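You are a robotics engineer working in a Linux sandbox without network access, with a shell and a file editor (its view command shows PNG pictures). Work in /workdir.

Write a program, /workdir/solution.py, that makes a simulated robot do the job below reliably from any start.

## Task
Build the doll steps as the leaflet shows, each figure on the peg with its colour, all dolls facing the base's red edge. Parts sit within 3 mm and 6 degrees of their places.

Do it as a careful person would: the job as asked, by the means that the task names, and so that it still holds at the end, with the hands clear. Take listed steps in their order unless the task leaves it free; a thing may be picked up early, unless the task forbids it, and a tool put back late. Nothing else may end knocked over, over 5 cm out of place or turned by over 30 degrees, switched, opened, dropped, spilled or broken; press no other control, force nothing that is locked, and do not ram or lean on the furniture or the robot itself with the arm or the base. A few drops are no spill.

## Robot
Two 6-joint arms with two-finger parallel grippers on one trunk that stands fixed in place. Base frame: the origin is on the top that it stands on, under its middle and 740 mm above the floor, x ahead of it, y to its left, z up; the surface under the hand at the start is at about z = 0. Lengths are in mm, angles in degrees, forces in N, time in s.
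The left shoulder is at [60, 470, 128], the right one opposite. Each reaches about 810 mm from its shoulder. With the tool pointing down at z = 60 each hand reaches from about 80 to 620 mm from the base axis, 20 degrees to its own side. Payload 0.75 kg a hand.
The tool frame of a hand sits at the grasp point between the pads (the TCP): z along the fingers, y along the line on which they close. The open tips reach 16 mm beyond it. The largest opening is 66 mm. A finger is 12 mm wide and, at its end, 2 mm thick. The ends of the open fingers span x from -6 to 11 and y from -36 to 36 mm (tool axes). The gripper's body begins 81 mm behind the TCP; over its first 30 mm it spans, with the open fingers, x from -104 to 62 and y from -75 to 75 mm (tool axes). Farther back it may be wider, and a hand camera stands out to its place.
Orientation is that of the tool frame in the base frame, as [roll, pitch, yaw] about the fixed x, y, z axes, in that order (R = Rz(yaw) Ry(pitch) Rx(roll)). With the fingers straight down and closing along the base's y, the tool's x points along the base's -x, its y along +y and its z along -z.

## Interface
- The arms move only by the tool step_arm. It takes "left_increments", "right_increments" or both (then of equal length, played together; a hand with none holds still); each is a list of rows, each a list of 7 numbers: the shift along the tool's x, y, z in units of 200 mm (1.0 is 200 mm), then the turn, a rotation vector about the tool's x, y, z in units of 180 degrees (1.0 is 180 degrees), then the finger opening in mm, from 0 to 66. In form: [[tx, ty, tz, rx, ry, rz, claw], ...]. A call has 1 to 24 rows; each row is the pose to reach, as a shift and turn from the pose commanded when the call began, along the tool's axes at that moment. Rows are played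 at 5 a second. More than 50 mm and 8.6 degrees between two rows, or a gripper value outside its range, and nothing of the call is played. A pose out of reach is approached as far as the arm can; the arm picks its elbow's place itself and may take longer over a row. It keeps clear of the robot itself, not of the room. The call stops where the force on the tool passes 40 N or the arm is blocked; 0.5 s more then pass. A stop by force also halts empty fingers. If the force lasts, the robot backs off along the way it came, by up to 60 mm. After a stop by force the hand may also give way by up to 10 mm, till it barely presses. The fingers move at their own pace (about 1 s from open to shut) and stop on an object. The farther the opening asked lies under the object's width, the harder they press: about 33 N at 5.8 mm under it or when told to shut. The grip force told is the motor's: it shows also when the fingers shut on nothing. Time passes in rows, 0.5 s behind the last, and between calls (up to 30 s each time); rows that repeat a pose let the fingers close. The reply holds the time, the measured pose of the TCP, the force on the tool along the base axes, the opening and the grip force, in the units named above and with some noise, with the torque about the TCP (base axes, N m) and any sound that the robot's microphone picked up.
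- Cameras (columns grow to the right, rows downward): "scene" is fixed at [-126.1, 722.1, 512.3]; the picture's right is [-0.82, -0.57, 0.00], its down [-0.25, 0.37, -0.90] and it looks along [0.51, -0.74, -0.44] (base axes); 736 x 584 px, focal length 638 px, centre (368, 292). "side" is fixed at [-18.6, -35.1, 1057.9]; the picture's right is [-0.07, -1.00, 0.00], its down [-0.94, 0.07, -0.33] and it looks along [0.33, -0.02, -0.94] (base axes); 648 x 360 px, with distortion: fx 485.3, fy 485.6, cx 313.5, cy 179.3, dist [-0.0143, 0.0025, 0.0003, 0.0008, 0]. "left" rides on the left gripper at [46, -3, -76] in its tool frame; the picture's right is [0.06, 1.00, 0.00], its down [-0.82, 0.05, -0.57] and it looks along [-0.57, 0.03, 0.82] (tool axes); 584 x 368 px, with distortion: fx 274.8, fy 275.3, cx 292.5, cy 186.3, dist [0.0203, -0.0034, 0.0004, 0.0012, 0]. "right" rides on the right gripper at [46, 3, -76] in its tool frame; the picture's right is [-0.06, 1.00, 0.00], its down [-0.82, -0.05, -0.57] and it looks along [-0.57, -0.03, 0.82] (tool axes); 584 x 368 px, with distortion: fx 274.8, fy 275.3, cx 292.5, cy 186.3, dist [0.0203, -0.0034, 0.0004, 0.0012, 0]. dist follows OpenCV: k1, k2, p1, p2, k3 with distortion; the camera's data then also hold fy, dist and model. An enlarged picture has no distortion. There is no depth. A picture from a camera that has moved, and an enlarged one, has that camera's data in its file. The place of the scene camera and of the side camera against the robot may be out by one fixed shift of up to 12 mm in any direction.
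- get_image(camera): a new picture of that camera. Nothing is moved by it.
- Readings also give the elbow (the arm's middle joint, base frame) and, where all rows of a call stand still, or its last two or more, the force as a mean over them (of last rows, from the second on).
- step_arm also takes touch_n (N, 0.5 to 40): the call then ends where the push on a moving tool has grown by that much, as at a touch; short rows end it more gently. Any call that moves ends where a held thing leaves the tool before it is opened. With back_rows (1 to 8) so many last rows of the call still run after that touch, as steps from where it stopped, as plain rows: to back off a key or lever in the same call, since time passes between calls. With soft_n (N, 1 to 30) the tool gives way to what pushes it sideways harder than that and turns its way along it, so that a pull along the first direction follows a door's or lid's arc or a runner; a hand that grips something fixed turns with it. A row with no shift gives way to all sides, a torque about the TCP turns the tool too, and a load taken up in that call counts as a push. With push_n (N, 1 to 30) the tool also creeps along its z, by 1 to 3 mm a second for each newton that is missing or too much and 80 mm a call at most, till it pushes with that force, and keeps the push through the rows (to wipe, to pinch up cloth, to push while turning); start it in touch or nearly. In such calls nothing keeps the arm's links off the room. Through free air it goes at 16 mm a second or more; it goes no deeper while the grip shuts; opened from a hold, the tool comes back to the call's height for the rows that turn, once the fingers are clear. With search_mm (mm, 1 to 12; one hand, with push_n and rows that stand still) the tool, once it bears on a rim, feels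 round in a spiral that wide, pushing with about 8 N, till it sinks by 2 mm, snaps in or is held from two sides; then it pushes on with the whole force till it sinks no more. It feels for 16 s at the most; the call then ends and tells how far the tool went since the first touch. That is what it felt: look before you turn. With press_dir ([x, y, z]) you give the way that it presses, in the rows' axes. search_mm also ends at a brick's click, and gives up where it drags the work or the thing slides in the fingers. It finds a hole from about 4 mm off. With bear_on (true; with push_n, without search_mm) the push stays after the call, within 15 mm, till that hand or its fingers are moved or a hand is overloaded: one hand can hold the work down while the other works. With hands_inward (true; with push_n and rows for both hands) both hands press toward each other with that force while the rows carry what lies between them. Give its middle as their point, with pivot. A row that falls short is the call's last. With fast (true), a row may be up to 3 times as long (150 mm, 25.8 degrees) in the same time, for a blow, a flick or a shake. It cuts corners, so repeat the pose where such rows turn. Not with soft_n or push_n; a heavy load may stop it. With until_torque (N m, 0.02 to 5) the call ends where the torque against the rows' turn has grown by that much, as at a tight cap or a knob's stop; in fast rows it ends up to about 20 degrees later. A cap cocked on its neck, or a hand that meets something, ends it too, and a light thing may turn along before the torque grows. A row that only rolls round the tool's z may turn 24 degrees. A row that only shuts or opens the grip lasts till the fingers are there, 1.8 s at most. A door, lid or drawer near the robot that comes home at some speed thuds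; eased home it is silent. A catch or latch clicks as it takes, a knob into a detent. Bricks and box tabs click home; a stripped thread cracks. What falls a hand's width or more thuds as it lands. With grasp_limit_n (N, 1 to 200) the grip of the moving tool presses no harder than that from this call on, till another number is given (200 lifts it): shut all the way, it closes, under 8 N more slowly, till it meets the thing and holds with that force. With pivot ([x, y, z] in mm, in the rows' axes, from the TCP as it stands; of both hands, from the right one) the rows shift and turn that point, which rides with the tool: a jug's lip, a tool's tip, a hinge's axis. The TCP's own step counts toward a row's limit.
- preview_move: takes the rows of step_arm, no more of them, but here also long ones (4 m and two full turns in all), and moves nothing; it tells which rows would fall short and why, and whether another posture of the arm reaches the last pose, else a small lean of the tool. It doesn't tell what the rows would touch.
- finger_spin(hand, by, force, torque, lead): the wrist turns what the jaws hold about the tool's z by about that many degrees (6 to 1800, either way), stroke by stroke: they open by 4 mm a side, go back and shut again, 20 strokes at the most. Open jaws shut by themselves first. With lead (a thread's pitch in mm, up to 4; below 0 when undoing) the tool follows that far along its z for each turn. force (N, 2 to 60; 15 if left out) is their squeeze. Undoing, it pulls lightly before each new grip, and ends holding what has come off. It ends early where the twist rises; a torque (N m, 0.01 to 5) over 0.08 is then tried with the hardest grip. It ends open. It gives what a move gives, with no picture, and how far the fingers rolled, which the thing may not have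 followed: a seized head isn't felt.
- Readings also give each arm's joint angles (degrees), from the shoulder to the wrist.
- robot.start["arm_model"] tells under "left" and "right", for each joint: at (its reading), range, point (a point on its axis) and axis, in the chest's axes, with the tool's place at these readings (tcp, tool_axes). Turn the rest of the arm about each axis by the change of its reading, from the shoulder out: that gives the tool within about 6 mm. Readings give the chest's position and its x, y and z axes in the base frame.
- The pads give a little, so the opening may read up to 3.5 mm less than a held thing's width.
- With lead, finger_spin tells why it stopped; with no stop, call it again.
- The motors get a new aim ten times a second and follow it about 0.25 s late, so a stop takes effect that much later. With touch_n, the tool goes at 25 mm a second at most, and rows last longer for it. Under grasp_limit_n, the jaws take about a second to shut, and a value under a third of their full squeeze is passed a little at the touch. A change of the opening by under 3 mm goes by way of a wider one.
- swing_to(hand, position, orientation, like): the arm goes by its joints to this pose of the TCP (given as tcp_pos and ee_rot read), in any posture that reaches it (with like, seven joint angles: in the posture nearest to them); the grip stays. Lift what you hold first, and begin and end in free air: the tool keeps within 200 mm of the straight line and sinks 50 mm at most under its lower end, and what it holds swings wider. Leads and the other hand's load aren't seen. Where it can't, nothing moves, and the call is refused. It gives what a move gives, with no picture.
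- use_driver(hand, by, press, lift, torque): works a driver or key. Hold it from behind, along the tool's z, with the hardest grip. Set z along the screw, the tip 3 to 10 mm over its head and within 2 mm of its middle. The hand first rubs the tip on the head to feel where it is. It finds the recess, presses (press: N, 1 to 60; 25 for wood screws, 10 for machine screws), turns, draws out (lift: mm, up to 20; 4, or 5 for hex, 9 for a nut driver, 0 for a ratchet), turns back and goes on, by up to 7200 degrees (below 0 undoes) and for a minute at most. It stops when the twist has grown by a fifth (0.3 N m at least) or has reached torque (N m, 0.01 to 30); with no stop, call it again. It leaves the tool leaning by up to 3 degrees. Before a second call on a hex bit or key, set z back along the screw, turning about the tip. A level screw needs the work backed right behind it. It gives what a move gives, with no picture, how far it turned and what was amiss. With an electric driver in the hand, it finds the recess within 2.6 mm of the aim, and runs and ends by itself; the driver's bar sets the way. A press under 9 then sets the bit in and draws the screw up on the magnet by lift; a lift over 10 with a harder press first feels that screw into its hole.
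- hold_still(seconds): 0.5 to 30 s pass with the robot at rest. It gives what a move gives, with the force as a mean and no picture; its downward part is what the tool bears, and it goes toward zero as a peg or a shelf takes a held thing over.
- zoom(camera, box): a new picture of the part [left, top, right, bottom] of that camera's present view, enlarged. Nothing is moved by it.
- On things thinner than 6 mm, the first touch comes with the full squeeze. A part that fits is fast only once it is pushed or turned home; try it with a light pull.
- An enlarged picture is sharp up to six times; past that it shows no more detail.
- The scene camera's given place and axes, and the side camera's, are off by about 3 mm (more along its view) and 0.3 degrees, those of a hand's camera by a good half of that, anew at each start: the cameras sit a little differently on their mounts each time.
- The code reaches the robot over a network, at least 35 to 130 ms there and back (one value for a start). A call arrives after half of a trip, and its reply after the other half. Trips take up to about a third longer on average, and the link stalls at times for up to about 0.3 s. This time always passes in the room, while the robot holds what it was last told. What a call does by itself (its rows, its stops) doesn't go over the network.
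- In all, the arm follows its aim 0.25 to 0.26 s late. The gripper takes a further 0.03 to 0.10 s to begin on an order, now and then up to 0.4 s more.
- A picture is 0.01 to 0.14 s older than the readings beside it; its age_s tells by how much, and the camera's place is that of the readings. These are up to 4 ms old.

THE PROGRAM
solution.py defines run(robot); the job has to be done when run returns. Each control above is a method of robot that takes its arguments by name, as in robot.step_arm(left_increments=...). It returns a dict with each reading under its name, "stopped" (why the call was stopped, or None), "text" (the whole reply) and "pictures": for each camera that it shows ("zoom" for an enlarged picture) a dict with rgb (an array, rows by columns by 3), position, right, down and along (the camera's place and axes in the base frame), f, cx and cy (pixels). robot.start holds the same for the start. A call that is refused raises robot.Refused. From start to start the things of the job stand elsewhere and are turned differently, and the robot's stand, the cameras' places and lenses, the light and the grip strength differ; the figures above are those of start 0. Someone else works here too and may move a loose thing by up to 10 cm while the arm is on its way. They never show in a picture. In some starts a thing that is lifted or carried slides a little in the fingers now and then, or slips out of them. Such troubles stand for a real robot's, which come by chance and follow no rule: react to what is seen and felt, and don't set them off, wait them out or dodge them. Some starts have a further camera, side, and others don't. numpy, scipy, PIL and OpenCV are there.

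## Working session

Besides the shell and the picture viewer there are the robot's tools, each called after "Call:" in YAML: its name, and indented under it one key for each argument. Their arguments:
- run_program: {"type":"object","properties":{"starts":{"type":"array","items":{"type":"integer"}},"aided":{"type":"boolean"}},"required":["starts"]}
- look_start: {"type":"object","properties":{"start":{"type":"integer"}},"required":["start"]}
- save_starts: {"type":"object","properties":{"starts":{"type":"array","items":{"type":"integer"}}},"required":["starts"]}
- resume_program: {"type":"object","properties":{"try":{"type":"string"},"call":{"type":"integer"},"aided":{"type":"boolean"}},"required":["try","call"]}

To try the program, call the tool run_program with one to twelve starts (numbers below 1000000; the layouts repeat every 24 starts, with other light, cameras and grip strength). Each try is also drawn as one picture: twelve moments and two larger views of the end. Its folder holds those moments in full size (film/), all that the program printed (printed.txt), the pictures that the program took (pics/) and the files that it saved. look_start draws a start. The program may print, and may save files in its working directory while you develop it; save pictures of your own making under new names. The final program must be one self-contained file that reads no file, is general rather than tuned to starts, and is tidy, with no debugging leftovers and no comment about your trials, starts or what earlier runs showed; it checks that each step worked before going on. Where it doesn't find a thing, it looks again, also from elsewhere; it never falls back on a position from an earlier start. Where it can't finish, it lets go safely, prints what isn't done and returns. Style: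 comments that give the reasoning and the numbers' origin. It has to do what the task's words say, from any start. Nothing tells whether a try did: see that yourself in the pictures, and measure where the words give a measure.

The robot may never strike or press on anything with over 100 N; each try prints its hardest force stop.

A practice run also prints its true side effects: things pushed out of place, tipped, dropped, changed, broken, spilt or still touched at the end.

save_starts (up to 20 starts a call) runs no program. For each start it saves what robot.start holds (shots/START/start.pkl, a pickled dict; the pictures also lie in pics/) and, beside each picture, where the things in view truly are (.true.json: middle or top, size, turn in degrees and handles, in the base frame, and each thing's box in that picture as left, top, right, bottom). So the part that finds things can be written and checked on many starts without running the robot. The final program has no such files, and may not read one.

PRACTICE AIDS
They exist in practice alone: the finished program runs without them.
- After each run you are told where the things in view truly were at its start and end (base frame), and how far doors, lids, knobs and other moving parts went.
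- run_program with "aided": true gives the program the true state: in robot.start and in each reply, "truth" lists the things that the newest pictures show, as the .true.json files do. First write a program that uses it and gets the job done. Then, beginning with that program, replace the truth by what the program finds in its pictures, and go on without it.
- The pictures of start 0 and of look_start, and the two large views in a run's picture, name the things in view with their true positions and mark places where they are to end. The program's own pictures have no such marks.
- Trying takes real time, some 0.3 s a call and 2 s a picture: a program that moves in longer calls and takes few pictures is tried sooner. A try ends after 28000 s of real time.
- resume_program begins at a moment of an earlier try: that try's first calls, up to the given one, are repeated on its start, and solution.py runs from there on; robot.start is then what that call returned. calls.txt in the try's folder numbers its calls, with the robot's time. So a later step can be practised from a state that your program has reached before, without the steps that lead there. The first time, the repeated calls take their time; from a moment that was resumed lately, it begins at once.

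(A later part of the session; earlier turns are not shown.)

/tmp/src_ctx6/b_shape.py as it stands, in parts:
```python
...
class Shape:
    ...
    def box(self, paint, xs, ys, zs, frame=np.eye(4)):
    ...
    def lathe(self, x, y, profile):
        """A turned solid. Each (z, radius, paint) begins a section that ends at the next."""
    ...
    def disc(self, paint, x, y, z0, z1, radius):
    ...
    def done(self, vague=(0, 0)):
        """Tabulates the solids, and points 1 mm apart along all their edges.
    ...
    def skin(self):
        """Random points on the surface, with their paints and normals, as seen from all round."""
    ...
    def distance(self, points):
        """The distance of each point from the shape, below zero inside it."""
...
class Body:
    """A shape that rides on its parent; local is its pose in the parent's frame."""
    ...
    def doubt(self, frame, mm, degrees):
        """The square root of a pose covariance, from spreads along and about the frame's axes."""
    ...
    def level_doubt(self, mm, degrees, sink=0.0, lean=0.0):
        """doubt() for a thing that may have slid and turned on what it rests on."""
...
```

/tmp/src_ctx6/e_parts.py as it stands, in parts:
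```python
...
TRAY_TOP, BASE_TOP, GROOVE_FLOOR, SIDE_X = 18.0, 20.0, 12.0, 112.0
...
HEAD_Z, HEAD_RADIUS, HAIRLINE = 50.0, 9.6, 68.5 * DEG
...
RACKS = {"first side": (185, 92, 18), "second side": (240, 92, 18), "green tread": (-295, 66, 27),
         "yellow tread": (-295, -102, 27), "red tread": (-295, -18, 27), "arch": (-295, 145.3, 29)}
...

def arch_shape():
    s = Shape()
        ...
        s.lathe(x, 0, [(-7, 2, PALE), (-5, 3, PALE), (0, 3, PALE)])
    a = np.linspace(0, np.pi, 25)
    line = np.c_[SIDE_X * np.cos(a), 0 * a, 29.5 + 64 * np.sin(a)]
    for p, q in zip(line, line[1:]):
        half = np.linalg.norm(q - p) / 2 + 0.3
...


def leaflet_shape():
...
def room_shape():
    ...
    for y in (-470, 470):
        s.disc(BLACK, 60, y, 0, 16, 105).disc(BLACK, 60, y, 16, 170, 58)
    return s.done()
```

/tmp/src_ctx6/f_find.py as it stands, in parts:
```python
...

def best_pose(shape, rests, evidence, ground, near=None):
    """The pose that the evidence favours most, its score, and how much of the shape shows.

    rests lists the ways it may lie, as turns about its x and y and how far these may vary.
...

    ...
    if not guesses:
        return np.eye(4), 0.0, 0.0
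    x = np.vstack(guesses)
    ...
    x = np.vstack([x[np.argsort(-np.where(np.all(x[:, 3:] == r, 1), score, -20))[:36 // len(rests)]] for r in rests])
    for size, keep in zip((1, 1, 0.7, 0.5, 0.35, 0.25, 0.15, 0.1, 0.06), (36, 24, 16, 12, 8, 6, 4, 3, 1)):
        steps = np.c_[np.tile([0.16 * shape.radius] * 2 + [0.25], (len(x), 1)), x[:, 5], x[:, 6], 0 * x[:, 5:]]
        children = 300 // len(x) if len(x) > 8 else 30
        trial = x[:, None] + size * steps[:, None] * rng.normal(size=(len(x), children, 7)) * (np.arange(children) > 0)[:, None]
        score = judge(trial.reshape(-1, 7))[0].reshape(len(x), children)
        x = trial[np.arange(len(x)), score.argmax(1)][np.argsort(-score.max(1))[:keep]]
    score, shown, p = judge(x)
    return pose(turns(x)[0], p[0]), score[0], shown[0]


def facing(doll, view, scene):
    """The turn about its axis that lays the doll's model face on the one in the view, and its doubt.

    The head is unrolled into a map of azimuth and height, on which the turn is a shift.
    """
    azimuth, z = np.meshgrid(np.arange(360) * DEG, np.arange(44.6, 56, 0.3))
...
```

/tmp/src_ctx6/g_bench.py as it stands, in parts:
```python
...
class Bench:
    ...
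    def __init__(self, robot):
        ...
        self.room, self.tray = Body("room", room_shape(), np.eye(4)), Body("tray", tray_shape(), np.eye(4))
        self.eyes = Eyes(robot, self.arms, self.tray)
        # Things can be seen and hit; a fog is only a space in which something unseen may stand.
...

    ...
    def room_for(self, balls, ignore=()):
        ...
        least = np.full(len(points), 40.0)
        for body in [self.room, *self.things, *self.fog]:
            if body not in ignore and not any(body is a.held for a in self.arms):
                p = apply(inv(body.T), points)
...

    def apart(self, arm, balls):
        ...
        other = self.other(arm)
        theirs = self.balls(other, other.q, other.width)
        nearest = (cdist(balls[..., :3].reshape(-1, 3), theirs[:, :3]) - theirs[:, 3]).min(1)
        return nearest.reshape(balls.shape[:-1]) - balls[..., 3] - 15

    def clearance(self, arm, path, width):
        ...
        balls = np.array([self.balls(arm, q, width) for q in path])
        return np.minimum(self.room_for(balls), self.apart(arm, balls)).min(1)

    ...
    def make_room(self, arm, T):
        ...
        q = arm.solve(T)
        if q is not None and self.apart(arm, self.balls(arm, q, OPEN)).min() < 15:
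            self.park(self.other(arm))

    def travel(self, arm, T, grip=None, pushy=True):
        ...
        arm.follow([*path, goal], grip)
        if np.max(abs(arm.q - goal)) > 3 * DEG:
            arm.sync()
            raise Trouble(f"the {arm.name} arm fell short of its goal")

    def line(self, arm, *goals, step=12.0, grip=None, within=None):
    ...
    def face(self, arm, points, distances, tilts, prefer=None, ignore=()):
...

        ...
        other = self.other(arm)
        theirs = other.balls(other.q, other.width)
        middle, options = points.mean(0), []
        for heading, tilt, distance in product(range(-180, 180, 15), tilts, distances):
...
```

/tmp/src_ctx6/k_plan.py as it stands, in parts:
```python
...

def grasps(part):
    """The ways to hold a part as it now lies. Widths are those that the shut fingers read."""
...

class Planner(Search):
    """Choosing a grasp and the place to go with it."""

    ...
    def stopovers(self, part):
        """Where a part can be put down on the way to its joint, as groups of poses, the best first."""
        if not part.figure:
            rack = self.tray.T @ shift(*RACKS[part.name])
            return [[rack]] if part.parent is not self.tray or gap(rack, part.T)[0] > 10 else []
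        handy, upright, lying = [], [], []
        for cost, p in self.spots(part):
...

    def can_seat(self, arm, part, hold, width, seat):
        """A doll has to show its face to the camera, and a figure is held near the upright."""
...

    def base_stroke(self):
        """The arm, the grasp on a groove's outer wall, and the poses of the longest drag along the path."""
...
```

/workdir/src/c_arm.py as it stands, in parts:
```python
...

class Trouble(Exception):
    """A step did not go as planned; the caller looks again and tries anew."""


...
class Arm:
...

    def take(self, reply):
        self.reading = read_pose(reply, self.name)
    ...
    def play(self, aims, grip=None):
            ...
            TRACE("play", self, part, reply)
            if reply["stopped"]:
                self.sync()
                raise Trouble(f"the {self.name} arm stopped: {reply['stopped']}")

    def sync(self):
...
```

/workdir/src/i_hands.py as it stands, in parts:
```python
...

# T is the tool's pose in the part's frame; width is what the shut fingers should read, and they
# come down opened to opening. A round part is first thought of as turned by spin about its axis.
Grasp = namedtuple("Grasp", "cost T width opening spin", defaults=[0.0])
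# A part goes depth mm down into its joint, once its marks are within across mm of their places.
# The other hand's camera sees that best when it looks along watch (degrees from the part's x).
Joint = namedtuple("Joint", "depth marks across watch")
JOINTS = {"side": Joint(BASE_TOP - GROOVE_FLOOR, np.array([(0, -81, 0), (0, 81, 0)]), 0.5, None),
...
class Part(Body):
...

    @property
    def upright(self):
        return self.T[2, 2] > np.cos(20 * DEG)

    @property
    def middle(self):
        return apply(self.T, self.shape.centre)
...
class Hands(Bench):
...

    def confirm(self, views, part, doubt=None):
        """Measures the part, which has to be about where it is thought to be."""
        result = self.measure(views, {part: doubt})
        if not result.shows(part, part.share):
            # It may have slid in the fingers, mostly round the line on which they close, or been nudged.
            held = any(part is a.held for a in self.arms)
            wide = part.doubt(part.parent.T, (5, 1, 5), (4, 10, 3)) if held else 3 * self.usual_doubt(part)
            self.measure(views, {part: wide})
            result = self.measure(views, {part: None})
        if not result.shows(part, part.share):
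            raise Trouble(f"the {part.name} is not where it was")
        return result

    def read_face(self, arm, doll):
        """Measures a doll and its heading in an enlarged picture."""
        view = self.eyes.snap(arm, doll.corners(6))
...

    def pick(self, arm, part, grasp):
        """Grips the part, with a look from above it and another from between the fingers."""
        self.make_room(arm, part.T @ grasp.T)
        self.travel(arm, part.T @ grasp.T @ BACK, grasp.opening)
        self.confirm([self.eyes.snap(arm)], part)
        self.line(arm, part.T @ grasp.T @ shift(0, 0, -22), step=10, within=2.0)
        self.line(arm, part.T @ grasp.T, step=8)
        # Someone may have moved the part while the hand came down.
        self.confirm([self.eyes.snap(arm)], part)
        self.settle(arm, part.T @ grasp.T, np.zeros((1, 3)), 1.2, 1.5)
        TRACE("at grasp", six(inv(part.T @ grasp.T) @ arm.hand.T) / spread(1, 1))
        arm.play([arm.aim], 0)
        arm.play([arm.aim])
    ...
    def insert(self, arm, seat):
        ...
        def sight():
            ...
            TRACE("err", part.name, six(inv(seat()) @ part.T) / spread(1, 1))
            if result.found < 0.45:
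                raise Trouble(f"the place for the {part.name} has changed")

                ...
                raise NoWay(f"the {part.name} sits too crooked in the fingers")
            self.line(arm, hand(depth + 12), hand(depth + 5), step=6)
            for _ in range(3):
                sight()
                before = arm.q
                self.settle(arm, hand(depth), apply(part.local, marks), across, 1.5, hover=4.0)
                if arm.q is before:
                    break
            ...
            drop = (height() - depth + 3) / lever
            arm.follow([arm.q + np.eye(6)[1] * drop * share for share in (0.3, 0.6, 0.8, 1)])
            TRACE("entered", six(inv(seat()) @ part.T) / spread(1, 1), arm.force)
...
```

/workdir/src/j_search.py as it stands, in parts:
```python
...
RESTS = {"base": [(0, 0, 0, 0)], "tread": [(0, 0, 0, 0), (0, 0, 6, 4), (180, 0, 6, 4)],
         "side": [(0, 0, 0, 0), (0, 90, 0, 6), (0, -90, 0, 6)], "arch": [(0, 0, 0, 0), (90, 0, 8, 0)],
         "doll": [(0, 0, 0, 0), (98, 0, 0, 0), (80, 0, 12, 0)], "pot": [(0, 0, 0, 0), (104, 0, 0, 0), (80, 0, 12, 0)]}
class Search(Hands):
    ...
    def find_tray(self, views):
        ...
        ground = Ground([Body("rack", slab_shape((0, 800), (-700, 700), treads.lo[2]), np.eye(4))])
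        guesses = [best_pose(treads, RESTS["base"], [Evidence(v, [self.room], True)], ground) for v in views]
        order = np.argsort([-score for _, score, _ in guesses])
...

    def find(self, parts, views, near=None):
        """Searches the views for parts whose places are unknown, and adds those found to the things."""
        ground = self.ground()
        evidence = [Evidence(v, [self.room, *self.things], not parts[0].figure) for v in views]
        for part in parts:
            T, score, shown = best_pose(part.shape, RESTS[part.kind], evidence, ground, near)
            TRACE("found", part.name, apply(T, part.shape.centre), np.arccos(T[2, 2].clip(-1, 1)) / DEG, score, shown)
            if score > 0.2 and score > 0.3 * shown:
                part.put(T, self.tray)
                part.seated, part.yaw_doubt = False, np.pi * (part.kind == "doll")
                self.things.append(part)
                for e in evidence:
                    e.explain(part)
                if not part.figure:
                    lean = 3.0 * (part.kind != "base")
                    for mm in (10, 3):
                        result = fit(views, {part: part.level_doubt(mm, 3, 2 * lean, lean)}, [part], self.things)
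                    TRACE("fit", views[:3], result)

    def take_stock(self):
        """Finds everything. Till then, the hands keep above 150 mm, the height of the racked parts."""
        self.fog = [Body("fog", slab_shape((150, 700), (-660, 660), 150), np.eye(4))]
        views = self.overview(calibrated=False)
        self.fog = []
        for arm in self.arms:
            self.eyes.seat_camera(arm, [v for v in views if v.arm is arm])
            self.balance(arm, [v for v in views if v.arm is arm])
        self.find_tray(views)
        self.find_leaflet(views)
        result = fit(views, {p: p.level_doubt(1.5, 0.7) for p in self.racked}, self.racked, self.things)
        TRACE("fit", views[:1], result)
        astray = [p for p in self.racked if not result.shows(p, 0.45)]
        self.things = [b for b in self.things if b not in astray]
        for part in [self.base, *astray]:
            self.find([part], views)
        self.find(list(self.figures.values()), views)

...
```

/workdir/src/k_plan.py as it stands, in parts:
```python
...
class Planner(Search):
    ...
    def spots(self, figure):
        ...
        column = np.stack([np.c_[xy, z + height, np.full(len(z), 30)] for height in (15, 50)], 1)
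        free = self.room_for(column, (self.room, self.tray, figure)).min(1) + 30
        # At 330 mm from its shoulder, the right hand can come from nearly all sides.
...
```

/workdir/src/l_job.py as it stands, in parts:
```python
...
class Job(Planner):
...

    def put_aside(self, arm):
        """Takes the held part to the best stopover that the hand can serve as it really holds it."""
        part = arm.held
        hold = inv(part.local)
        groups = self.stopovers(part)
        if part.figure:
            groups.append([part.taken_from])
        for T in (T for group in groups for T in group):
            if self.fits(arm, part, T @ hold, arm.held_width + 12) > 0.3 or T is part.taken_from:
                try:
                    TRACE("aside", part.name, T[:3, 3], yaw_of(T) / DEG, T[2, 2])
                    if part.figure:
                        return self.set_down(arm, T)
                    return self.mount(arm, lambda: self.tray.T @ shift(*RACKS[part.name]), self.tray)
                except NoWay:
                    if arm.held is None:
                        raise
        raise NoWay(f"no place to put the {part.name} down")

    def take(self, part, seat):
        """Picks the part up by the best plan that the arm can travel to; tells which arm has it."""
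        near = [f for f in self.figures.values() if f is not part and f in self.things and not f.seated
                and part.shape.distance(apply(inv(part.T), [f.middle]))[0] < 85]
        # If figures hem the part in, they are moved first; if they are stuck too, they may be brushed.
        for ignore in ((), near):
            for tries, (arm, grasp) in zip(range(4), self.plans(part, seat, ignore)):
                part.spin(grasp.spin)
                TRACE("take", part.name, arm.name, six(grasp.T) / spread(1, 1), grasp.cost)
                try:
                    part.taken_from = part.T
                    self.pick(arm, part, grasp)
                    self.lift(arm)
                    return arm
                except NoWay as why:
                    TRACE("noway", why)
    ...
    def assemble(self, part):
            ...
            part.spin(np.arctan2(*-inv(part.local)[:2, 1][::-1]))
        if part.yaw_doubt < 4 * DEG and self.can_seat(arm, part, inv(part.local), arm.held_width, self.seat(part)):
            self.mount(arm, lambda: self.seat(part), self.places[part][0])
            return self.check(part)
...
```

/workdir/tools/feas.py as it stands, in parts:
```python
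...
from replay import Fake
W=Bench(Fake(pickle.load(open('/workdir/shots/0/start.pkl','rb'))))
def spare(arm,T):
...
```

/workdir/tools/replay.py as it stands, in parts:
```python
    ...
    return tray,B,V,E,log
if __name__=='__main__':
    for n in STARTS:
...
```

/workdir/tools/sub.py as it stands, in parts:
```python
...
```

```bash
cd /workdir/tools; cat > g2.py <<'EOF'
from util import *
from g_bench import *
from replay import Fake
import re
from scipy.optimize import differential_evolution as de
W=Bench(Fake(pickle.load(open('/workdir/shots/5/start.pkl','rb'))));R,L=W.right,W.left
out=pickle.load(open('/workdir/runs/016_start5/prev.pkl','rb'))
FREE,HIT=[],[]
for tag,name,P,ql,qr,text in out:
    if tag!='foot' or 'joint' in text: continue
    m=re.search(r'\(row (\d+): ([^;]*);',text);k=int(m[1]) if m else None
    def B(T):
        q=R.joints(T);b=R.balls(q,40)[:-10];b[:,:2]-=R.shoulder[:2];return b,q[0]
    if k and k>2: FREE.append(B(P[k-2]));HIT.append(B(P[k-1]))
    elif not k: FREE.append(B(P[-1]))
for frame in('base','waist'):
    F,H=[np.array([np.c_[b[:,:3]@rot_z(q0*(frame=='waist')),b[:,3]] for b,q0 in S]) for S in(FREE,HIT)]
    def dist(b,x):
        e=np.stack([b[...,0]-x[0],b[...,1]-x[1],-b[...,1]-x[2],b[...,2]-x[3]],-1)
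        e=np.stack([e[...,0],np.maximum(e[...,1],e[...,2]),e[...,3]],-1)
        return (np.linalg.norm(np.maximum(e,0),axis=-1)+np.minimum(e.max(-1),0)-b[...,3]-x[4]).min(1)
    def cost(x): return np.maximum(dist(H,x),0).sum()*3+np.maximum(-dist(F,x),0).sum()
    r=de(cost,[(0,140),(0,140),(0,140),(20,200),(0,80)],seed=0,maxiter=60,tol=1e-3)
    print(frame,r.x,r.fun,np.sort(dist(H,r.x))[::-1].round(),np.sort(dist(F,r.x))[:20].round())
EOF
python3 g2.py
```

```text
base [37.83 36.17 32.43 32.81 79.96] 98.03020029833037 [  5.   4.   1.   1.   0.  -0.  -0.  -1.  -1.  -2.  -2.  -3.  -3.  -4.  -5.  -5.  -6.  -6.  -7.  -8.  -9. -10. -10. -12. -13. -13. -22.] [-16. -11.  -8.  -7.  -6.  -4.  -4.  -3.  -2.  -1.  -1.  -1.  -0.  -0.  -0.  -0.   0.   0.   2.   2.]
waist [97.7  42.27 40.53 77.15 13.05] 72.5301929944292 [  5.   4.   2.   0.   0.  -0.  -0.  -2.  -3.  -3.  -3.  -3.  -4.  -4.  -5.  -5.  -5.  -5.  -5.  -5.  -5.  -5.  -6.  -6.  -7. -10. -17.] [-13.  -8.  -7.  -5.  -2.  -1.  -1.  -1.  -1.  -1.  -1.  -0.  -0.  -0.   0.   0.   0.   1.   1.   1.]
```

```bash
cd /workdir/tools; cat >> g2.py <<'EOF'
EOF
cat > g3.py <<'EOF'
exec(open('g2.py').read().split("for frame in")[0])
ims=[]
for frame in('base','waist'):
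  for z0,z1 in((0,70),(70,115),(115,175)):
    I=np.full((420,420,3),255,'uint8');px=lambda p:(int(60+2*p[0]),int(260-2*p[1]))
    for r in(60,80,100,120): cv2.circle(I,px((0,0)),2*r,(200,200,200),1)
    for S,c in((FREE,(0,190,0)),(HIT,(0,0,255))):
        for b,q0 in S:
            p=b[:,:3]@rot_z(q0*(frame=='waist'));d=np.hypot(p[:,0],p[:,1]);low=p[:,2]-.5*b[:,3]
            m=(low>z0)&(low<=z1)
            if not m.any(): continue
            i=np.flatnonzero(m)[np.argmin((d-b[:,3])[m])];cv2.circle(I,px(p[i,:2]*(1-b[i,3]/d[i])),3,c,-1 if S is FREE else 1)
    ims.append(I)
sheet(ims,3,labels=['base 0-70','70-115','115-175','waist 0-70','70-115','115-175'])
EOF
python3 g3.py
```

```text
(no output)
```

View /workdir/view/a.png

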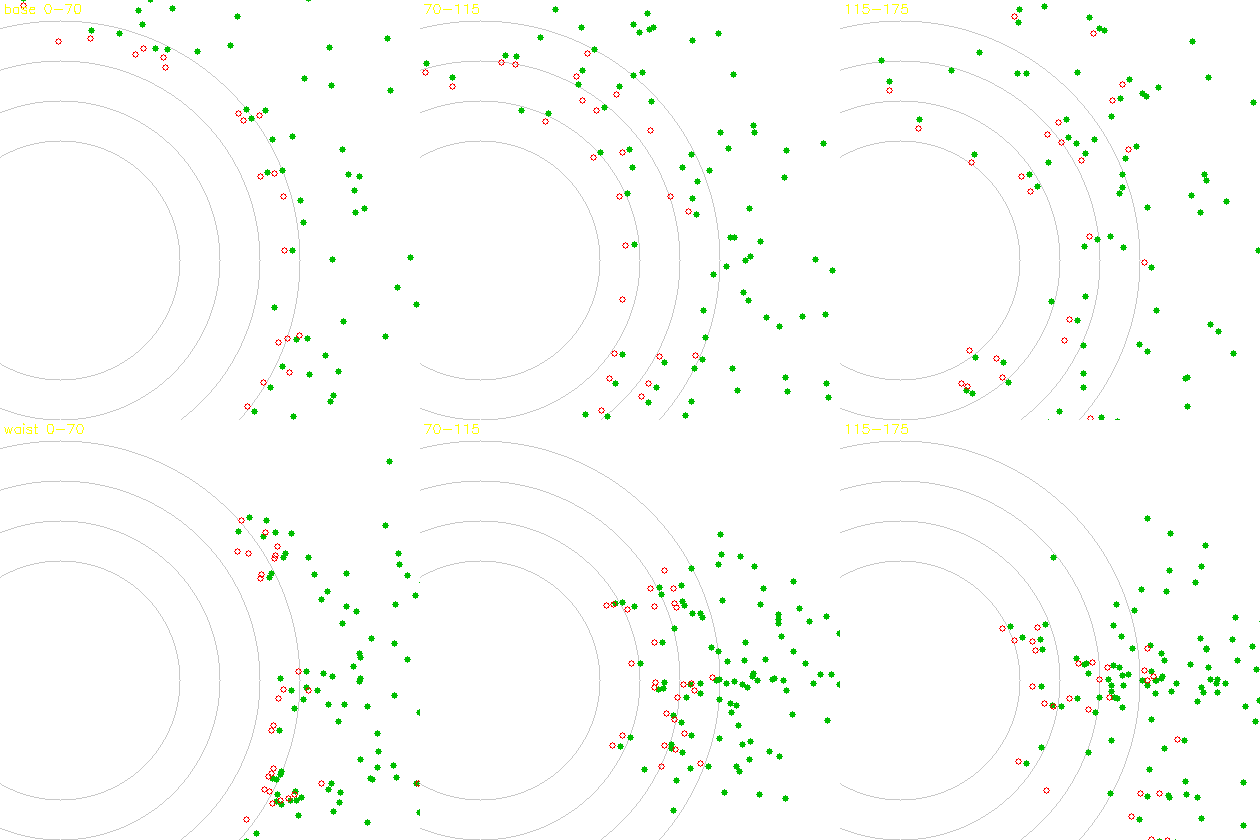

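```bash
cd /workdir/tools; cat > g4.py <<'EOF'
exec(open('g2.py').read().split("for frame in")[0])
F,H=[np.array([b for b,q0 in S]) for S in(FREE,HIT)]
def dist(b,x):
    s=Shape().lathe(0,0,[(0,x[0],1),(x[1],x[0],1),(x[1]+x[3],x[2],1),(175,x[2],1)]);s.cone=np.array([c[1:] for c in s.cones],float).T
    return (s.distance(b[...,:3].reshape(-1,3)).reshape(b.shape[:2])-b[...,3]-3*(b[...,3]>3)).min(1)
def cost(x): return np.maximum(dist(H,x),0).sum()*4+np.maximum(-dist(F,x),0).sum()
r=de(cost,[(90,140),(20,120),(50,100),(1,50)],seed=0,maxiter=40,tol=1e-3)
print(r.x,r.fun,np.sort(dist(H,r.x))[::-1].round(),np.sort(dist(F,r.x))[:30].round())
EOF
python3 g4.py
```

```text
[114.94  79.95  54.68  30.83] 72.83348512720686 [  2.   1.   0.   0.  -0.  -1.  -1.  -2.  -2.  -2.  -3.  -4.  -4.  -4.  -4.  -4.  -5.  -5.  -8.  -8.  -9.  -9.  -9. -10. -10. -12. -17.] [-8. -6. -6. -6. -5. -5. -5. -4. -4. -4. -4. -2. -0.  0.  0.  0.  0.  1.  1.  1.  2.  2.  2.  2.  3.  3.  4.  4.  4.  5.]
```

```bash
cd /workdir/tools; cat lb1.py; cat > /tmp/e2.py <<'EOF'
import sys;sys.path.insert(0,'/workdir/tools')
from sub import *
# guard
sub('e_parts.py','''        s.disc(BLACK, 60, y, 0, 16, 105).disc(BLACK, 60, y, 16, 170, 58)
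    return s.done()''','''        s.disc(BLACK, 60, y, 0, 16, 105).disc(BLACK, 60, y, 16, 170, 58)
    return s.done()


def guard_shape():
    """Where the robot's own guard stops a hand: round the arms' feet and by the trunk (from preview_move)."""
    s = Shape().box(BLACK, (-200, 10), (-300, 300), (0, 1000))
    for y in (-470, 470):
        s.lathe(60, y, [(0, 116, BLACK), (80, 116, BLACK), (111, 56, BLACK)])
    return s.done()''')
sub('g_bench.py','''        self.eyes = Eyes(''','''        self.guard = Body("guard", guard_shape(), np.eye(4))
        self.eyes = Eyes(''')
sub('g_bench.py','''        for body in [self.room, *self.things, *self.fog]:
            if body not in ignore and not any(body is a.held for a in self.arms):''','''        for body in [self.room, self.guard, *self.things, *self.fog]:
            if body not in ignore:''')
sub('g_bench.py','theirs = self.balls(other, other.q, other.width)\n        nearest','theirs = other.balls(other.q, other.width)\n        nearest')
sub('g_bench.py','np.minimum(self.room_for(balls), self.apart(arm, balls)).min(1)','np.minimum(self.room_for(balls, [arm.held]), self.apart(arm, balls)).min(1)')
sub('g_bench.py','''        if q is not None and self.apart(arm, self.balls(arm, q, OPEN)).min() < 15:
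            self.park(self.other(arm))''','''        if q is not None and not self.other(arm).held and self.apart(arm, self.balls(arm, q, OPEN)).min() < 15:
            self.park(self.other(arm))''')
sub('g_bench.py','''        if np.max(abs(arm.q - goal)) > 3 * DEG:
            arm.sync()
            raise Trouble(f"the {arm.name} arm fell short of its goal")
''','')
sub('c_arm.py','''            if reply["stopped"]:
                self.sync()
                raise Trouble(f"the {self.name} arm stopped: {reply['stopped']}")
''','''            if reply["stopped"] or np.max(abs(self.q - self.aim - self.lag(self.q))) > 3 * DEG:
                self.sync()
                raise Trouble(f"the {self.name} arm {reply['stopped'] or 'fell short of its aim'}")
''')
sub('k_plan.py','(self.room, self.tray, figure)','(self.room, self.guard, self.tray, figure)')
# hands
cut('i_hands.py','    def confirm','    def read_face','''    def confirm(self, views, part, doubt=None):
        """Measures the part, which has to be about where it is thought to be."""
        held = any(part is a.held for a in self.arms)
        result = self.measure(views, {part: doubt})
        if not result.shows(part, part.share):
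            # It may have slid in the fingers, mostly round the line on which they close, or been nudged.
            wide = part.doubt(part.parent.T, (5, 1, 5), (4, 12, 3)) if held else 3 * self.usual_doubt(part)
            self.measure(views, {part: wide})
            result = self.measure(views, {part: None})
        # A held part may show only edge-on; while the fingers have not shut, it is still between them.
        if not held and not result.shows(part, part.share):
            raise Trouble(f"the {part.name} is not where it was")
        return result

''')
cut('i_hands.py','    def pick','        self.settle(arm, part.T @ grasp.T','''    def pick(self, arm, part, grasp):
        """Grips the part, with a look from above it and another from between the fingers."""
        cameras = [a for a in self.arms if a is arm or a.held is part]
        arm.sync()
        self.make_room(arm, part.T @ grasp.T)
        self.travel(arm, part.T @ grasp.T @ BACK, grasp.opening)
        self.confirm([self.eyes.snap(a) for a in cameras], part)
        self.line(arm, part.T @ grasp.T @ shift(0, 0, -22), step=10, within=2.0)
        self.line(arm, part.T @ grasp.T, step=8)
        # Someone may have moved the part while the hand came down.
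        self.confirm([self.eyes.snap(a) for a in cameras], part)
''')
sub('i_hands.py','''            if result.found < 0.45:
''','''            if not result.shows(part, 0.35):
                raise Trouble(f"the {part.name} does not show as it should")
            if result.found < 0.45:
''')
sub('i_hands.py','hand(depth + 12), hand(depth + 5), step=6)','hand(depth + 14), hand(depth + 8), step=6)')
sub('i_hands.py','hover=4.0','hover=6.5')
sub('i_hands.py','for share in (0.3, 0.6, 0.8, 1)])','for share in (0.25, 0.5, 0.7, 0.85, 1)])')
# search
cut('j_search.py','        result = fit(views, {p: p.level_doubt(1.5, 0.7)','        self.find(list(self.figures','''        result = fit(views, {p: p.level_doubt(1.5, 0.7) for p in self.racked}, self.racked, self.things)
        TRACE("fit", views[:1], result)
        self.find([self.base], views)
''')
EOF
python3 /tmp/e2.py; timeout 500 python3 lb1.py 2>&1 | tail -20
```

```text
from fb import *
rng=np.random.default_rng(1);P=[];N=[];bad=[];badn=[]
for tag,s,V,p,scene,held in cases(2,int(sys.argv[1]),'/tmp/large.pkl'):
    T0=p.T;r=fit(V,{p:p.level_doubt(1.5,.7)},[p],scene);T1=p.T
    P.append(r.support[p])
    if r.support[p]<.7 or r.seen[p]<20: bad.append('%s %s %d/%.2f'%(tag,p.name[:6],r.seen[p],r.support[p]))
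    if not held and len(V)==1:
      for _ in range(2):
        a=rng.uniform(0,7);p.local=shift(55*np.cos(a),55*np.sin(a),0)@T1
        fit(V,{p:3*p.level_doubt(1.5,.7)},[p],scene);r=fit(V,{p:p.level_doubt(1.5,.7)},[p],scene)
        if np.linalg.norm((p.T-T1)[:3,3])>10 and r.seen[p]>=20:
            N.append(r.support[p])
            if N[-1]>.5: badn.append('%s %s %d/%.2f'%(tag,p.name[:6],r.seen[p],r.support[p]))
print('pos',len(P),np.percentile(P,[0,3,10,50]),'neg',len(N),np.percentile(N,[50,90,97,100]));print(' | '.join(bad[:22]));print('NEG',' | '.join(badn[:12]))
Traceback (most recent call last):
  File "/workdir/tools/lb1.py", line 3, in <module>
    for tag,s,V,p,scene,held in cases(2,int(sys.argv[1]),'/tmp/large.pkl'):
                                            ~~~~~~~~^^^
IndexError: list index out of range
```

```bash
cd /workdir/tools; (timeout 900 python3 lb1.py 0 > /tmp/o1 2>&1 &); cat > /tmp/e3.py <<'EOF'
import sys;sys.path.insert(0,'/workdir/tools')
from sub import *
cut('k_plan.py','def grasps(part):','class Planner','''def figure_grasps(figure):
    """The ways to hold a figure as it now lies. Widths are those that the shut fingers read."""
    if figure.upright:
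        # A doll is taken by its head, the pot by its belly; at 25 degrees the camera sees the face.
        for turn, tilt in product(range(-180, 180, 15), (25, 33, 17, 42, 8)):
            if figure.kind == "doll":
                yield Grasp(abs(turn) / 60 + abs(tilt - 25) / 10, down((0, 0, HEAD_Z), 90 + turn, tilt), 19, 37)
            else:
                yield Grasp(abs(tilt - 25) / 10, down((0, 0, 23), 90, tilt), 32, 48, turn * DEG)
        return
    # From above, with the fingertips. Fingers that point to its foot can stand it up.
    height, width = (31, 21) if figure.kind == "doll" else (19, 32)
    spin = np.arctan2(-figure.T[2, 0], figure.T[2, 1]) + np.pi
    for aside, tilt, roll, short, extra in product(
            (0, -15, 15, -30, 30), (52, 44, 62, 90, 115, 130), (0, np.pi), (6, 9, 12), (20, 13)):
        T = down((0, 0, height), 90, tilt) @ flat(0, 0, -short, roll)
        yield Grasp(abs(aside) / 10 + abs(tilt - 52) / 20 + roll / 3 + short / 6 - extra / 10, T, width,
                    width + extra, spin + aside * DEG)


@cache
def working_grasps(kind):
    """The ways to hold a side, a tread or the arch for its joint: from above, over its centre of mass."""
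    if kind == "tread":
        # Rolled a little, the palm keeps off the arch in the next rack. Off its rack, the grip is shallower.
        return [Grasp(abs(x) / 25 + heading / 180 + abs(tilt - 20) / 10 + abs(roll) / 10 + (z - 11) / 3,
                      down((x, 0, z + 0.4 * abs(roll)), heading, tilt) @ pose(rot_x(roll * DEG)), 51, OPEN)
                for x, z, heading, tilt, roll in product((0, -25, 25), (11, 18.7), (0, 180), (20, 28, 12, 38),
                                                         (0, -5, 5, -7, 7))]
    points, across, width = ([(0, 15, 55), (0, 30, 85)], 90, 8) if kind == "side" else ([(0, 0, 94)], 0, 7)
    return [Grasp(k + flip / 180 + abs(tilt - 22) / 10, down(point, across + flip, tilt), width, width + 17)
            for (k, point), flip, tilt in product(enumerate(points), (0, 180), (22, 30, 12, 40))]


@cache
def passing_grasps(kind):
    """The ways to pick up such a part when it has fallen over, and to hold it for the other hand."""
    x, y, z = np.eye(3)
    # Each is a point, the way of the fingers, the line on which they close, and the width there.
    if kind == "tread":
        holds = [((at, 0, 4 - 7 * k), k * z, y, 51) for at, k in product((-65, 65), (-1, 1))]
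    elif kind == "side":
        holds = [((0, 15, 20), z, x, 8), ((0, 55, 40), -y, x, 8)]
        for k in (-1, 1):
            holds += [((12.5 * k, 54, 84), -k * x, y, 53), ((12.5 * k, -40, 17.5), -k * x, z, 34)]
    else:
        holds = []
        for a, k in product(np.array([90, 55, 125, 25, 155]) * DEG, (-1, 1)):
            point, out = arch_line(a), unit(64 * np.cos(a) * x + SIDE_X * np.sin(a) * z)
            holds += [(point + 12 * k * y, -k * y, out, 17), (point, k * out, y, 7)]
    return [Grasp(3 + abs(tilt) / 20 + short, pose(np.c_[np.cross(line, way), line, way] @ rot_y(tilt * DEG), point)
                  @ flat(0, 0, -short, roll), width, min(width + 18, OPEN))
            for (point, way, line, width), tilt, roll, short in product(holds, (0, -20, 20), (0, np.pi), (0, 1.5, 3))]


def hands_apart(one, other):
    """The room between two hands that hold the same part with these grasps."""
    a, b = hand_balls(one.opening), hand_balls(other.opening)
    return np.min(cdist(apply(one.T, a[:, :3]), apply(other.T, b[:, :3])) - a[:, 3:] - b[:, 3])


''')
sub('e_parts.py','''def arch_shape():''','''def arch_line(angle):
    """The middle of the arch's band, which is half an ellipse."""
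    return np.array([SIDE_X * np.cos(angle), 0, 29.5 + 64 * np.sin(angle)])


def arch_shape():''')
sub('e_parts.py','''    a = np.linspace(0, np.pi, 25)
    line = np.c_[SIDE_X * np.cos(a), 0 * a, 29.5 + 64 * np.sin(a)]
''','''    line = [arch_line(a) for a in np.linspace(0, np.pi, 25)]
''')
sub('k_plan.py','''        """Where a part can be put down on the way to its joint, as groups of poses, the best first."""
        if not part.figure:
            rack = self.tray.T @ shift(*RACKS[part.name])
            return [[rack]] if part.parent is not self.tray or gap(rack, part.T)[0] > 10 else []
''','''        """Where a figure can be put down on the way to its peg, as groups of poses, the best first."""
''')
cut('k_plan.py','    def can_seat','    def base_stroke','''    def can_seat(self, arm, part, grasp, seat):
        """A part goes in with the hand over its middle, and a doll with its face toward the camera."""
        hold = grasp.T
        if hold[2, 2] > -np.cos(44 * DEG) or abs(hold[0, 3]) > 40:
            return False
        if part.figure and (arm is not self.right or abs(hold[1, 1]) > np.sin(50 * DEG) or hold[0, 1] > 0):
            return False
        return self.fits(arm, part, seat @ hold, grasp.width + 12) > 0.5

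    def seaters(self, arm, part, seat):
        return [g for g in sorted(working_grasps(part.kind), key=lambda g: g.cost) if self.can_seat(arm, part, g, seat)]

    def options(self, part, ignore=()):
        """The grasps that an arm can reach now, the best first."""
        found = []
        grasps = figure_grasps(part) if part.figure else working_grasps(part.kind) + passing_grasps(part.kind)
        for grasp, arm in product(grasps, self.arms):
            T = part.T @ flat(0, 0, 0, grasp.spin) @ grasp.T
            room = self.fits(arm, part, T, grasp.opening, ignore) if T[2, 2] < -0.5 else -1
            if room > 0.3:
                usual = self.left if part.kind in ("tread", "arch") else self.right
                found.append((grasp.cost + max(6 - room, 0) / 3 + 2 * (arm is not usual), arm, grasp))
        return [(arm, grasp) for _, arm, grasp in sorted(found, key=lambda o: o[0])]

    def plans(self, part, seat, ignore=()):
        """Each arm and grasp with which the part can go on: straight to the seat if possible, else
        a figure to a stopover and a large part to the other hand."""
        options = self.options(part, ignore)
        if seat is not None:
            yield from ((arm, grasp) for arm, grasp in options if self.can_seat(arm, part, grasp, seat))
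        if not part.figure:
            seaters = {arm: self.seaters(self.other(arm), part, seat)[:20] for arm in self.arms}
            yield from sorted(options, key=lambda o: not any(hands_apart(o[1], g) > 12 for g in seaters[o[0]]))
            return
        for group in self.stopovers(part) if options else ():
            for arm, grasp in options[:60]:
                spin = flat(0, 0, 0, grasp.spin)
                if any(self.fits(arm, part, (T if T[2, 2] > 0.99 else T @ spin) @ grasp.T, grasp.width + 12) > 1.5
                       for T in group):
                    yield arm, grasp

    def takeovers(self, giver, seat):
        """Grasps with which the other hand can take over what the giver holds: first those for the
        joint, then those that leave room for the giver to take it back for the joint."""
        part, hold = giver.held, giver.grasp
        yield from [g for g in self.seaters(self.other(giver), part, seat) if hands_apart(hold, g) > 12][:6]
        back = self.seaters(giver, part, seat)[:6]
        rooms = [(min(hands_apart(hold, g), max(hands_apart(g, b) for b in back), 25) - g.cost
                  - np.linalg.norm(g.T[:3, 3] - part.shape.skin[0].mean(0)) / 20, g)
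                 for g in passing_grasps(part.kind) if back and hands_apart(hold, g) > 12]
        yield from [g for _, g in sorted(rooms, key=lambda r: -r[0])[:8]]

    def meeting(self, giver, grasp):
        """A tool pose for the giver, in free air, at which the other hand reaches the grasp; or None."""
        part, taker, found = giver.held, self.other(giver), []
        for turn in Rotation.random(2500, self.rng).as_matrix():
            T = pose(turn, self.rng.uniform((200, -100, 150), (400, 100, 300)) - turn @ part.shape.centre)
            q = []
            for arm, hold in ((giver, giver.grasp.T), (taker, grasp.T)):
                q += [arm.solve(T @ hold @ back, spare=8) for back in (np.eye(4), BACK) if all(p is not None for p in q)]
            if any(p is None for p in q) or max(np.max(abs(q[k] - q[k + 1])) for k in (0, 2)) > 35 * DEG:
                continue
            ours, theirs = self.balls(giver, q[0], OPEN), taker.balls(q[3], OPEN)
            links = np.min(cdist(ours[:, :3], theirs[-13:, :3]) - ours[:, 3:] - theirs[-13:, 3])
            if min(links, self.room_for(np.vstack([ours, theirs]), [part]).min()) > 30:
                # Little swinging of the part, and a taker that looks down, as it was calibrated.
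                found.append((np.linalg.norm(q[0] - giver.q) + 2 * (T @ grasp.T)[2, 2], T @ giver.grasp.T))
        return min(found, key=lambda f: f[0])[1] if found else None

''')
sub('c_arm.py','''    def take(self, reply):''','''    @property
    def grasp(self):
        """How the hand really holds its part, as last measured."""
        return Grasp(0, inv(self.held.local), self.held_width, self.held_width + 12)

    def take(self, reply):''')
sub('i_hands.py','''# T is the tool's pose in the part's frame; width is what the shut fingers should read, and they
# come down opened to opening. A round part is first thought of as turned by spin about its axis.
Grasp = namedtuple("Grasp", "cost T width opening spin", defaults=[0.0])
''','')
sub('c_arm.py','''

class Trouble''','''# T is the tool's pose in the part's frame; width is what the shut fingers should read, and they
# come down opened to opening. A round part is first thought of as turned by spin about its axis.
Grasp = namedtuple("Grasp", "cost T width opening spin", defaults=[0.0])


class Trouble''')
cut('l_job.py','    def put_aside','    def take(','''    def put_aside(self, arm):
        """Takes the held part to its rack or a stopover, as the hand really holds it, or else back."""
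        part = arm.held
        rack = None if part.figure else self.tray.T @ shift(*RACKS[part.name])
        for T in [*(sum(self.stopovers(part), []) if part.figure else [rack]), part.taken_from]:
            if T is part.taken_from or self.fits(arm, part, T @ arm.grasp.T, arm.grasp.opening) > 0.3:
                try:
                    TRACE("aside", part.name, T[:3, 3], yaw_of(T) / DEG, T[2, 2])
                    # The sides' and the arch's racks are as tight as their joints.
                    if T is rack and part.kind != "tread":
                        return self.mount(arm, lambda: self.tray.T @ shift(*RACKS[part.name]), self.tray)
                    return self.set_down(arm, T)
                except NoWay:
                    if arm.held is None:
                        raise
        raise NoWay(f"there is no place to put the {part.name} down")

    def hand_over(self, giver):
        """Passes a large part to the other hand in mid-air, which is how a fallen one is righted."""
        part, taker = giver.held, self.other(giver)
        for grasp in self.takeovers(giver, self.seat(part)):
            T = self.meeting(giver, grasp)
            TRACE("meeting", part.name, giver.name, six(grasp.T) / spread(1, 1), None if T is None else six(T) / spread(1, 1))
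            if T is not None:
                with suppress(NoWay):
                    self.make_room(giver, T)
                    self.travel(giver, T)
                    self.pick(taker, part, grasp)
                    self.release(giver, taker.hand)
                if taker.held:
                    return taker
        raise NoWay(f"the {part.name} can't be handed over")

''')
sub('l_job.py','''        if part.yaw_doubt < 4 * DEG and self.can_seat(arm, part, inv(part.local), arm.held_width, self.seat(part)):
''','''        for _ in range(3):
            if not part.figure and not self.can_seat(arm, part, arm.grasp, self.seat(part)):
                arm = self.hand_over(arm)
        if part.yaw_doubt < 4 * DEG and self.can_seat(arm, part, arm.grasp, self.seat(part)):
''')
EOF
python3 /tmp/e3.py; python3 tr.py 015_14 0 7000 +found +TROUBLE +take +aside | grep -n -i arch | head -40
```

```text
63:941 take arch left [0. 0. 94. 0. 158. 0.] 0.00
64:960 TROUBLE arch the arch is not where it was
65:964 aside arch [471.63 291.22 29. ] -90.36 1.00
66:999 found arch [410.79 293.29 31.04] 90.39 0.87 0.36
67:1005 take arch left [-110. 9.06 38.23 87.26 87.26 -55.59] 2.17
68:1033 TROUBLE arch the arch is not where it was
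69:1071 found arch [394.74 300.59 32.67] 96.84 1.18 0.50
70:1080 take arch left [-110. 10.88 39.07 87.26 -87.26 55.59] 3.55
71:1101 TROUBLE arch the arch is not where it was
72:1134 found arch [372.2 294.16 31.02] 94.84 1.22 0.58
73:1145 take arch left [-110. 12.69 39.92 87.26 87.26 -55.59] 2.83
74:1453 TROUBLE arch the arch does not go in
75:1486 found arch [419.38 -39.8 114.79] 93.19 0.34 0.25
76:1492 TROUBLE arch the arch is not where it was
```

```bash
cd /workdir/tools; cat /tmp/o1; cat > /tmp/e4.py <<'EOF'
import sys;sys.path.insert(0,'/workdir/tools')
from sub import *
sub('f_find.py','''def best_pose(shape, rests, evidence, ground, near=None):
    """The pose that the evidence favours most, its score, and how much of the shape shows.
''','''def best_poses(shape, rests, evidence, ground, near=None, count=1):
    """Distinct poses that the evidence favours, the best first, with their scores and how much shows.
''')
sub('f_find.py','return np.eye(4), 0.0, 0.0','return [(np.eye(4), 0.0, 0.0)]')
cut('f_find.py','    for size, keep in zip(','def facing','''    for size, keep in zip((1, 1, 0.7, 0.5, 0.35, 0.25, 0.15, 0.1, 0.06), (36, 24, 16, 12, 8, 6, 4, 3, 1)):
        steps = size * np.c_[np.tile([0.16 * shape.radius] * 2 + [0.25], (len(x), 1)), x[:, 5:], 0 * x[:, 5:]]
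        trial = x + steps * rng.normal(size=(min(300 * count ** 0.5 // len(x), 30).__int__(), len(x), 7))
        trial[0] = x
        score = judge(trial.reshape(-1, 7))[0].reshape(-1, len(x))
        x = trial[score.argmax(0), np.arange(len(x))][np.argsort(-score.max(0))]
        # One whose points lie within a tenth of the part's size of a better one's adds nothing.
        marks = points[:12] @ turns(x).transpose(0, 2, 1) + judge(x)[2][:, None]
        twins = np.linalg.norm(marks[:, None] - marks, axis=3).mean(2) < 0.2 * shape.radius
        x = x[~np.tril(twins, -1).any(1)][:max(keep, count)]
    score, shown, p = judge(x)
    return [(pose(*T), s, n) for T, s, n in zip(zip(turns(x), p), score, shown)]


''')
sub('f_find.py','trial = x + steps * rng.normal(size=(min(300 * count ** 0.5 // len(x), 30).__int__(), len(x), 7))','trial = x + steps * rng.normal(size=(min(400 // len(x), 30), len(x), 7))')
sub('j_search.py','guesses = [best_pose(treads, RESTS["base"], [Evidence(v, [self.room], True)], ground) for v in views]','guesses = [best_poses(treads, RESTS["base"], [Evidence(v, [self.room], True)], ground)[0] for v in views]')
cut('j_search.py','    def find(self, parts','    def take_stock','''    def find(self, parts, views, near=None):
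        """Searches the views for parts whose places are unknown, and adds those found to the things."""
        ground = self.ground()
        evidence = [Evidence(v, [self.room, *self.things], not parts[0].figure) for v in views]
        for part in parts:
            guesses = best_poses(part.shape, RESTS[part.kind], evidence, ground, near, 1 if part.figure else 12)
            T, score, shown = guesses[0]
            TRACE("found", part.name, apply(T, part.shape.centre), np.arccos(T[2, 2].clip(-1, 1)) / DEG, score, shown)
            if score > 0.2 and score > 0.3 * shown:
                self.things.append(part)
                part.seated, part.yaw_doubt = False, np.pi * (part.kind == "doll")
                # The colours of the woods differ little, so a large part's edges have the last word.
                part.put(T if part.figure else max((self.trace(part, g[0], views) for g in guesses),
                                                   key=lambda r: r[0])[1], self.tray)
                for e in evidence:
                    e.explain(part)

    def trace(self, part, T, views):
        """How well a large part's edges fit the views from the guess T on, and its pose then."""
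        part.put(T, self.tray)
        lean = 3.0 * (part.kind != "base")
        for mm, degrees in ((12, 6), (3, 2)):
            result = fit(views, {part: part.level_doubt(mm, degrees, 2 * lean, lean)}, [part], self.things)
        TRACE("guess", part.middle, part.T[2, :3], result.seen[part], result.support[part], result.score)
        return result.seen[part] * (result.support[part] - 0.35), part.T

''')
sub('j_search.py','''"side": [(0, 0, 0, 0), (0, 90, 0, 6), (0, -90, 0, 6)], "arch": [(0, 0, 0, 0), (90, 0, 8, 0)],''','''"side": [(0, 0, 0, 0), (0, 90, 5, 6), (0, -90, 5, 6)], "arch": [(0, 0, 0, 0), (90, 0, 8, 4)],''')
EOF
python3 /tmp/e4.py; python3 tr.py 015_14 975 1500 +found +fit | grep -B3 found | cut -c1-60; python3 tr.py 015_5 2003 2090 +found +fit | cut -c1-100 | head -5;  python3 tr.py 015_5 2500 2540 +found +fit | cut -c1-100 | head -5
```

```text
pos 120 [0.15 0.65 0.78 0.94] neg 62 [0.05 0.26 0.5  0.56]
0:45 base 119/0.15 | 14:240 arch 108/0.22 | 14:248 arch 205/0.67 | 14:258 arch 100/0.26 | 14:262 arch 269/0.70 | 14:266 arch 253/0.63
NEG 5:77 yellow 336/0.56 | 5:77 yellow 336/0.56
989 fit #234 l 0.76 tray:236/.78 S2:26/.96 greenT:36/.61 yel
999 fit #235 l 0.76 tray:256/.79
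999 found arch [410.79 293.29 31.04] 90.39 0.87 0.36
--
1033 fit #242 l 0.47 tray:105/.80 arch:102/.18
1063 fit #243 l 0.69 tray:236/.71 S2:26/.81 greenT:79/.54 ye
1071 fit #244 l 0.64 tray:245/.61 base:37/1.00
1071 found arch [394.74 300.59 32.67] 96.84 1.18 0.50
--
1101 fit #251 l 0.60 tray:61/1.00 arch:162/.49
1124 fit #252 l 0.81 tray:208/.76 S1:30/1.00 base:72/1.00
1134 fit #253 l 0.71 tray:209/.66 base:60/1.00
1134 found arch [372.2 294.16 31.02] 94.84 1.22 0.58
--
1448 fit #278 lr 0.85 tray:59/.59 S1:6/1.00 S2:8/.88 greenT:
1483 fit #279 r 0.69 tray:115/.75 S1:8/.12 S2:13/.15 redT:18
1486 fit #280 r 0.70 tray:115/.75 S1:7/.14 S2:12/.33 redT:18
1486 found arch [419.38 -39.8 114.79] 93.19 0.34 0.25
2003 fit #280 r 0.85 greenT:786/.95 yellowT:181/.99 base:49/1.00 pinkD:170/.23
2003 fit #281 r 0.85 greenT:786/.95 yellowT:181/.99 base:49/1.00 pinkD:170/.22
2015 fit #282 r 0.85 tray:86/.79 S1:20/.85 S2:31/.90 greenT:174/.82 yellowT:106/.90 redT:40/1.00 arc
2019 fit #283 r 0.84 tray:86/.81 S1:20/.95 S2:31/.84 greenT:172/.81 yellowT:106/.87 redT:40/.95 arch
2020 found pink doll [235.37 -114.59 47.8 ] 0.00 0.07 0.03
2508 fit #353 lr 0.78 tray:116/.76 S1:77/.92 greenT:598/.77 yellowT:237/.90 redT:104/.98 arch:106/.5
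2510 fit #354 r 0.79 tray:50/.70 S1:52/.83 greenT:569/.90 yellowT:127/.98 base:6/.50 yellowD:178/.38
2516 fit #355 r 0.83 tray:35/.69 S1:8/1.00 S2:18/.67 greenT:487/.83 yellowT:271/.97 redT:134/.93 arc
2518 fit #356 r 0.81 greenT:696/.85 yellowT:369/.96 base:7/1.00 blueD:198/.39
2523 fit #357 r 0.88 tray:114/.78 S1:31/.84 S2:11/.73 yellowT:432/.99 redT:186/.96 arch:137/.80 purp
```

```bash
cd /workdir/tools; cat > ff.py <<'EOF'
"finder on recorded views: ff.py run name n,n [n,n ...]"
from fb import *
from replay import Fake
import j_search
from j_search import *
def go(run,name,ns,near=True,verbose=False):
    K=list(kept(run,set(ns)));V=[v for k in K for v in k[1]];T=K[-1][2]
    W=Search(Fake(pickle.load(open('/workdir/shots/0/start.pkl','rb'))));W.tray.local=T['tray']
    P={p.name:p for p in [W.base,*W.racked,*W.figures.values()]};W.things=[W.tray]
    for k,t in T.items():
        if k in P and k!=name: P[k].put(t,W.tray);W.things.append(P[k])
        elif k=='leaflet': W.things.append(Body(k,leaflet_shape(),t))
    L=[];j_search.TRACE=lambda *a:L.append(a);p=P[name];t=time.time();W.find([p],V)
    f=[a for a in L if a[0]=='found'][0]
    print(run,ns,'%.1fs'%(time.time()-t),f[2],'%.0f %.2f/%.2f'%f[3:],'->',p.middle if p in W.things else 'LOST',p.T[2,:3],' '.join('%d/%.2f'%a[3:5] for a in L if a[0]=='guess'))
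    return W,V,p
if __name__=='__main__':
    ims=[]
    for a in sys.argv[3:]:
        W,V,p=go(sys.argv[1].replace('_','_start'),sys.argv[2],[int(x) for x in a.split(',')]);ims+=[overlay(v,[p],1,3,[b for b in W.things if b is not p]) for v in V]
    sheet(ims,2)
EOF
python3 ff.py 015_14 arch 234,235 243,244 252,253 279,280; python3 ff.py 015_5 "pink doll" 282,283;  python3 ff.py 015_0 "first side" 69,70 75,76 81,82 85,86
```

```text
015_start14 [234, 235] 1.4s [410.18 290.81  31.6 ] 88 0.87/0.37 -> [409.61 294.47  29.46] [0.02 1.   0.03] 197/0.77 109/0.08 145/0.28 30/0.27 88/0.16 85/0.16 166/0.22 18/0.44 175/0.14 190/0.14 8/0.12
015_start14 [243, 244] 1.9s [395.49 300.41  31.56] 92 1.16/0.49 -> [392.63 298.5   30.57] [-0.06  0.99 -0.12] 325/0.90 164/0.45 248/0.15 228/0.29 232/0.44 226/0.17 121/0.21 106/0.09 78/0.29 107/0.21 12/0.17
015_start14 [252, 253] 1.4s [375.48 307.08  34.45] 101 1.20/0.58 -> [374.84 307.88  29.25] [ 0.04  0.99 -0.11] 354/0.94 134/0.31 134/0.10 199/0.44 255/0.24 156/0.17 118/0.18 79/0.13 0/0.00 0/0.00
015_start14 [279, 280] 1.5s [351.06 -89.39 163.49] 0 0.36/0.18 -> [229.59 -24.27 167.02] [-0.02 -0.    1.  ] 114/0.36 98/0.34 107/0.37 55/0.35 48/0.12 14/0.43 61/0.61 98/0.28 113/0.27 112/0.31 40/0.42 11/0.09
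015_start5 [282, 283] 0.6s [566.42 569.51  28.09] 58 0.24/0.13 -> [566.42 569.51  28.09] [0.   0.85 0.52] 
015_start0 [69, 70] 1.4s [376.67 -28.36  43.91] 93 0.30/0.61 -> [379.34 -21.7   40.9 ] [-1.    0.02 -0.04] 143/0.30 170/0.31 177/0.11 163/0.08 128/0.23 115/0.11 112/0.16 140/0.13 157/0.11 136/0.25 181/0.11
015_start0 [75, 76] 1.5s [339.08  -6.23  45.39] 90 0.41/0.68 -> [339.98 -10.47  43.37] [ 1.   -0.    0.01] 196/0.94 200/0.13 164/0.58 140/0.31 165/0.22 142/0.26 168/0.40 142/0.39 184/0.24 166/0.20 190/0.15 220/0.16
015_start0 [81, 82] 1.5s [346.95 -29.66  69.04] 71 0.52/0.50 -> [339.96 -10.49  43.44] [ 1.   -0.    0.01] 159/0.26 238/0.15 199/0.96 184/0.21 174/0.40 225/0.22 194/0.13 172/0.17 188/0.18 166/0.23 192/0.23 179/0.31
015_start0 [85, 86] 1.3s [361.41 -30.59  51.66] 83 0.35/0.66 -> [339.5  -10.57  43.34] [1. 0. 0.] 179/0.15 161/0.93 159/0.25 155/0.15 182/0.12 208/0.18 119/0.22 136/0.14 162/0.93 134/0.20 162/0.11
```

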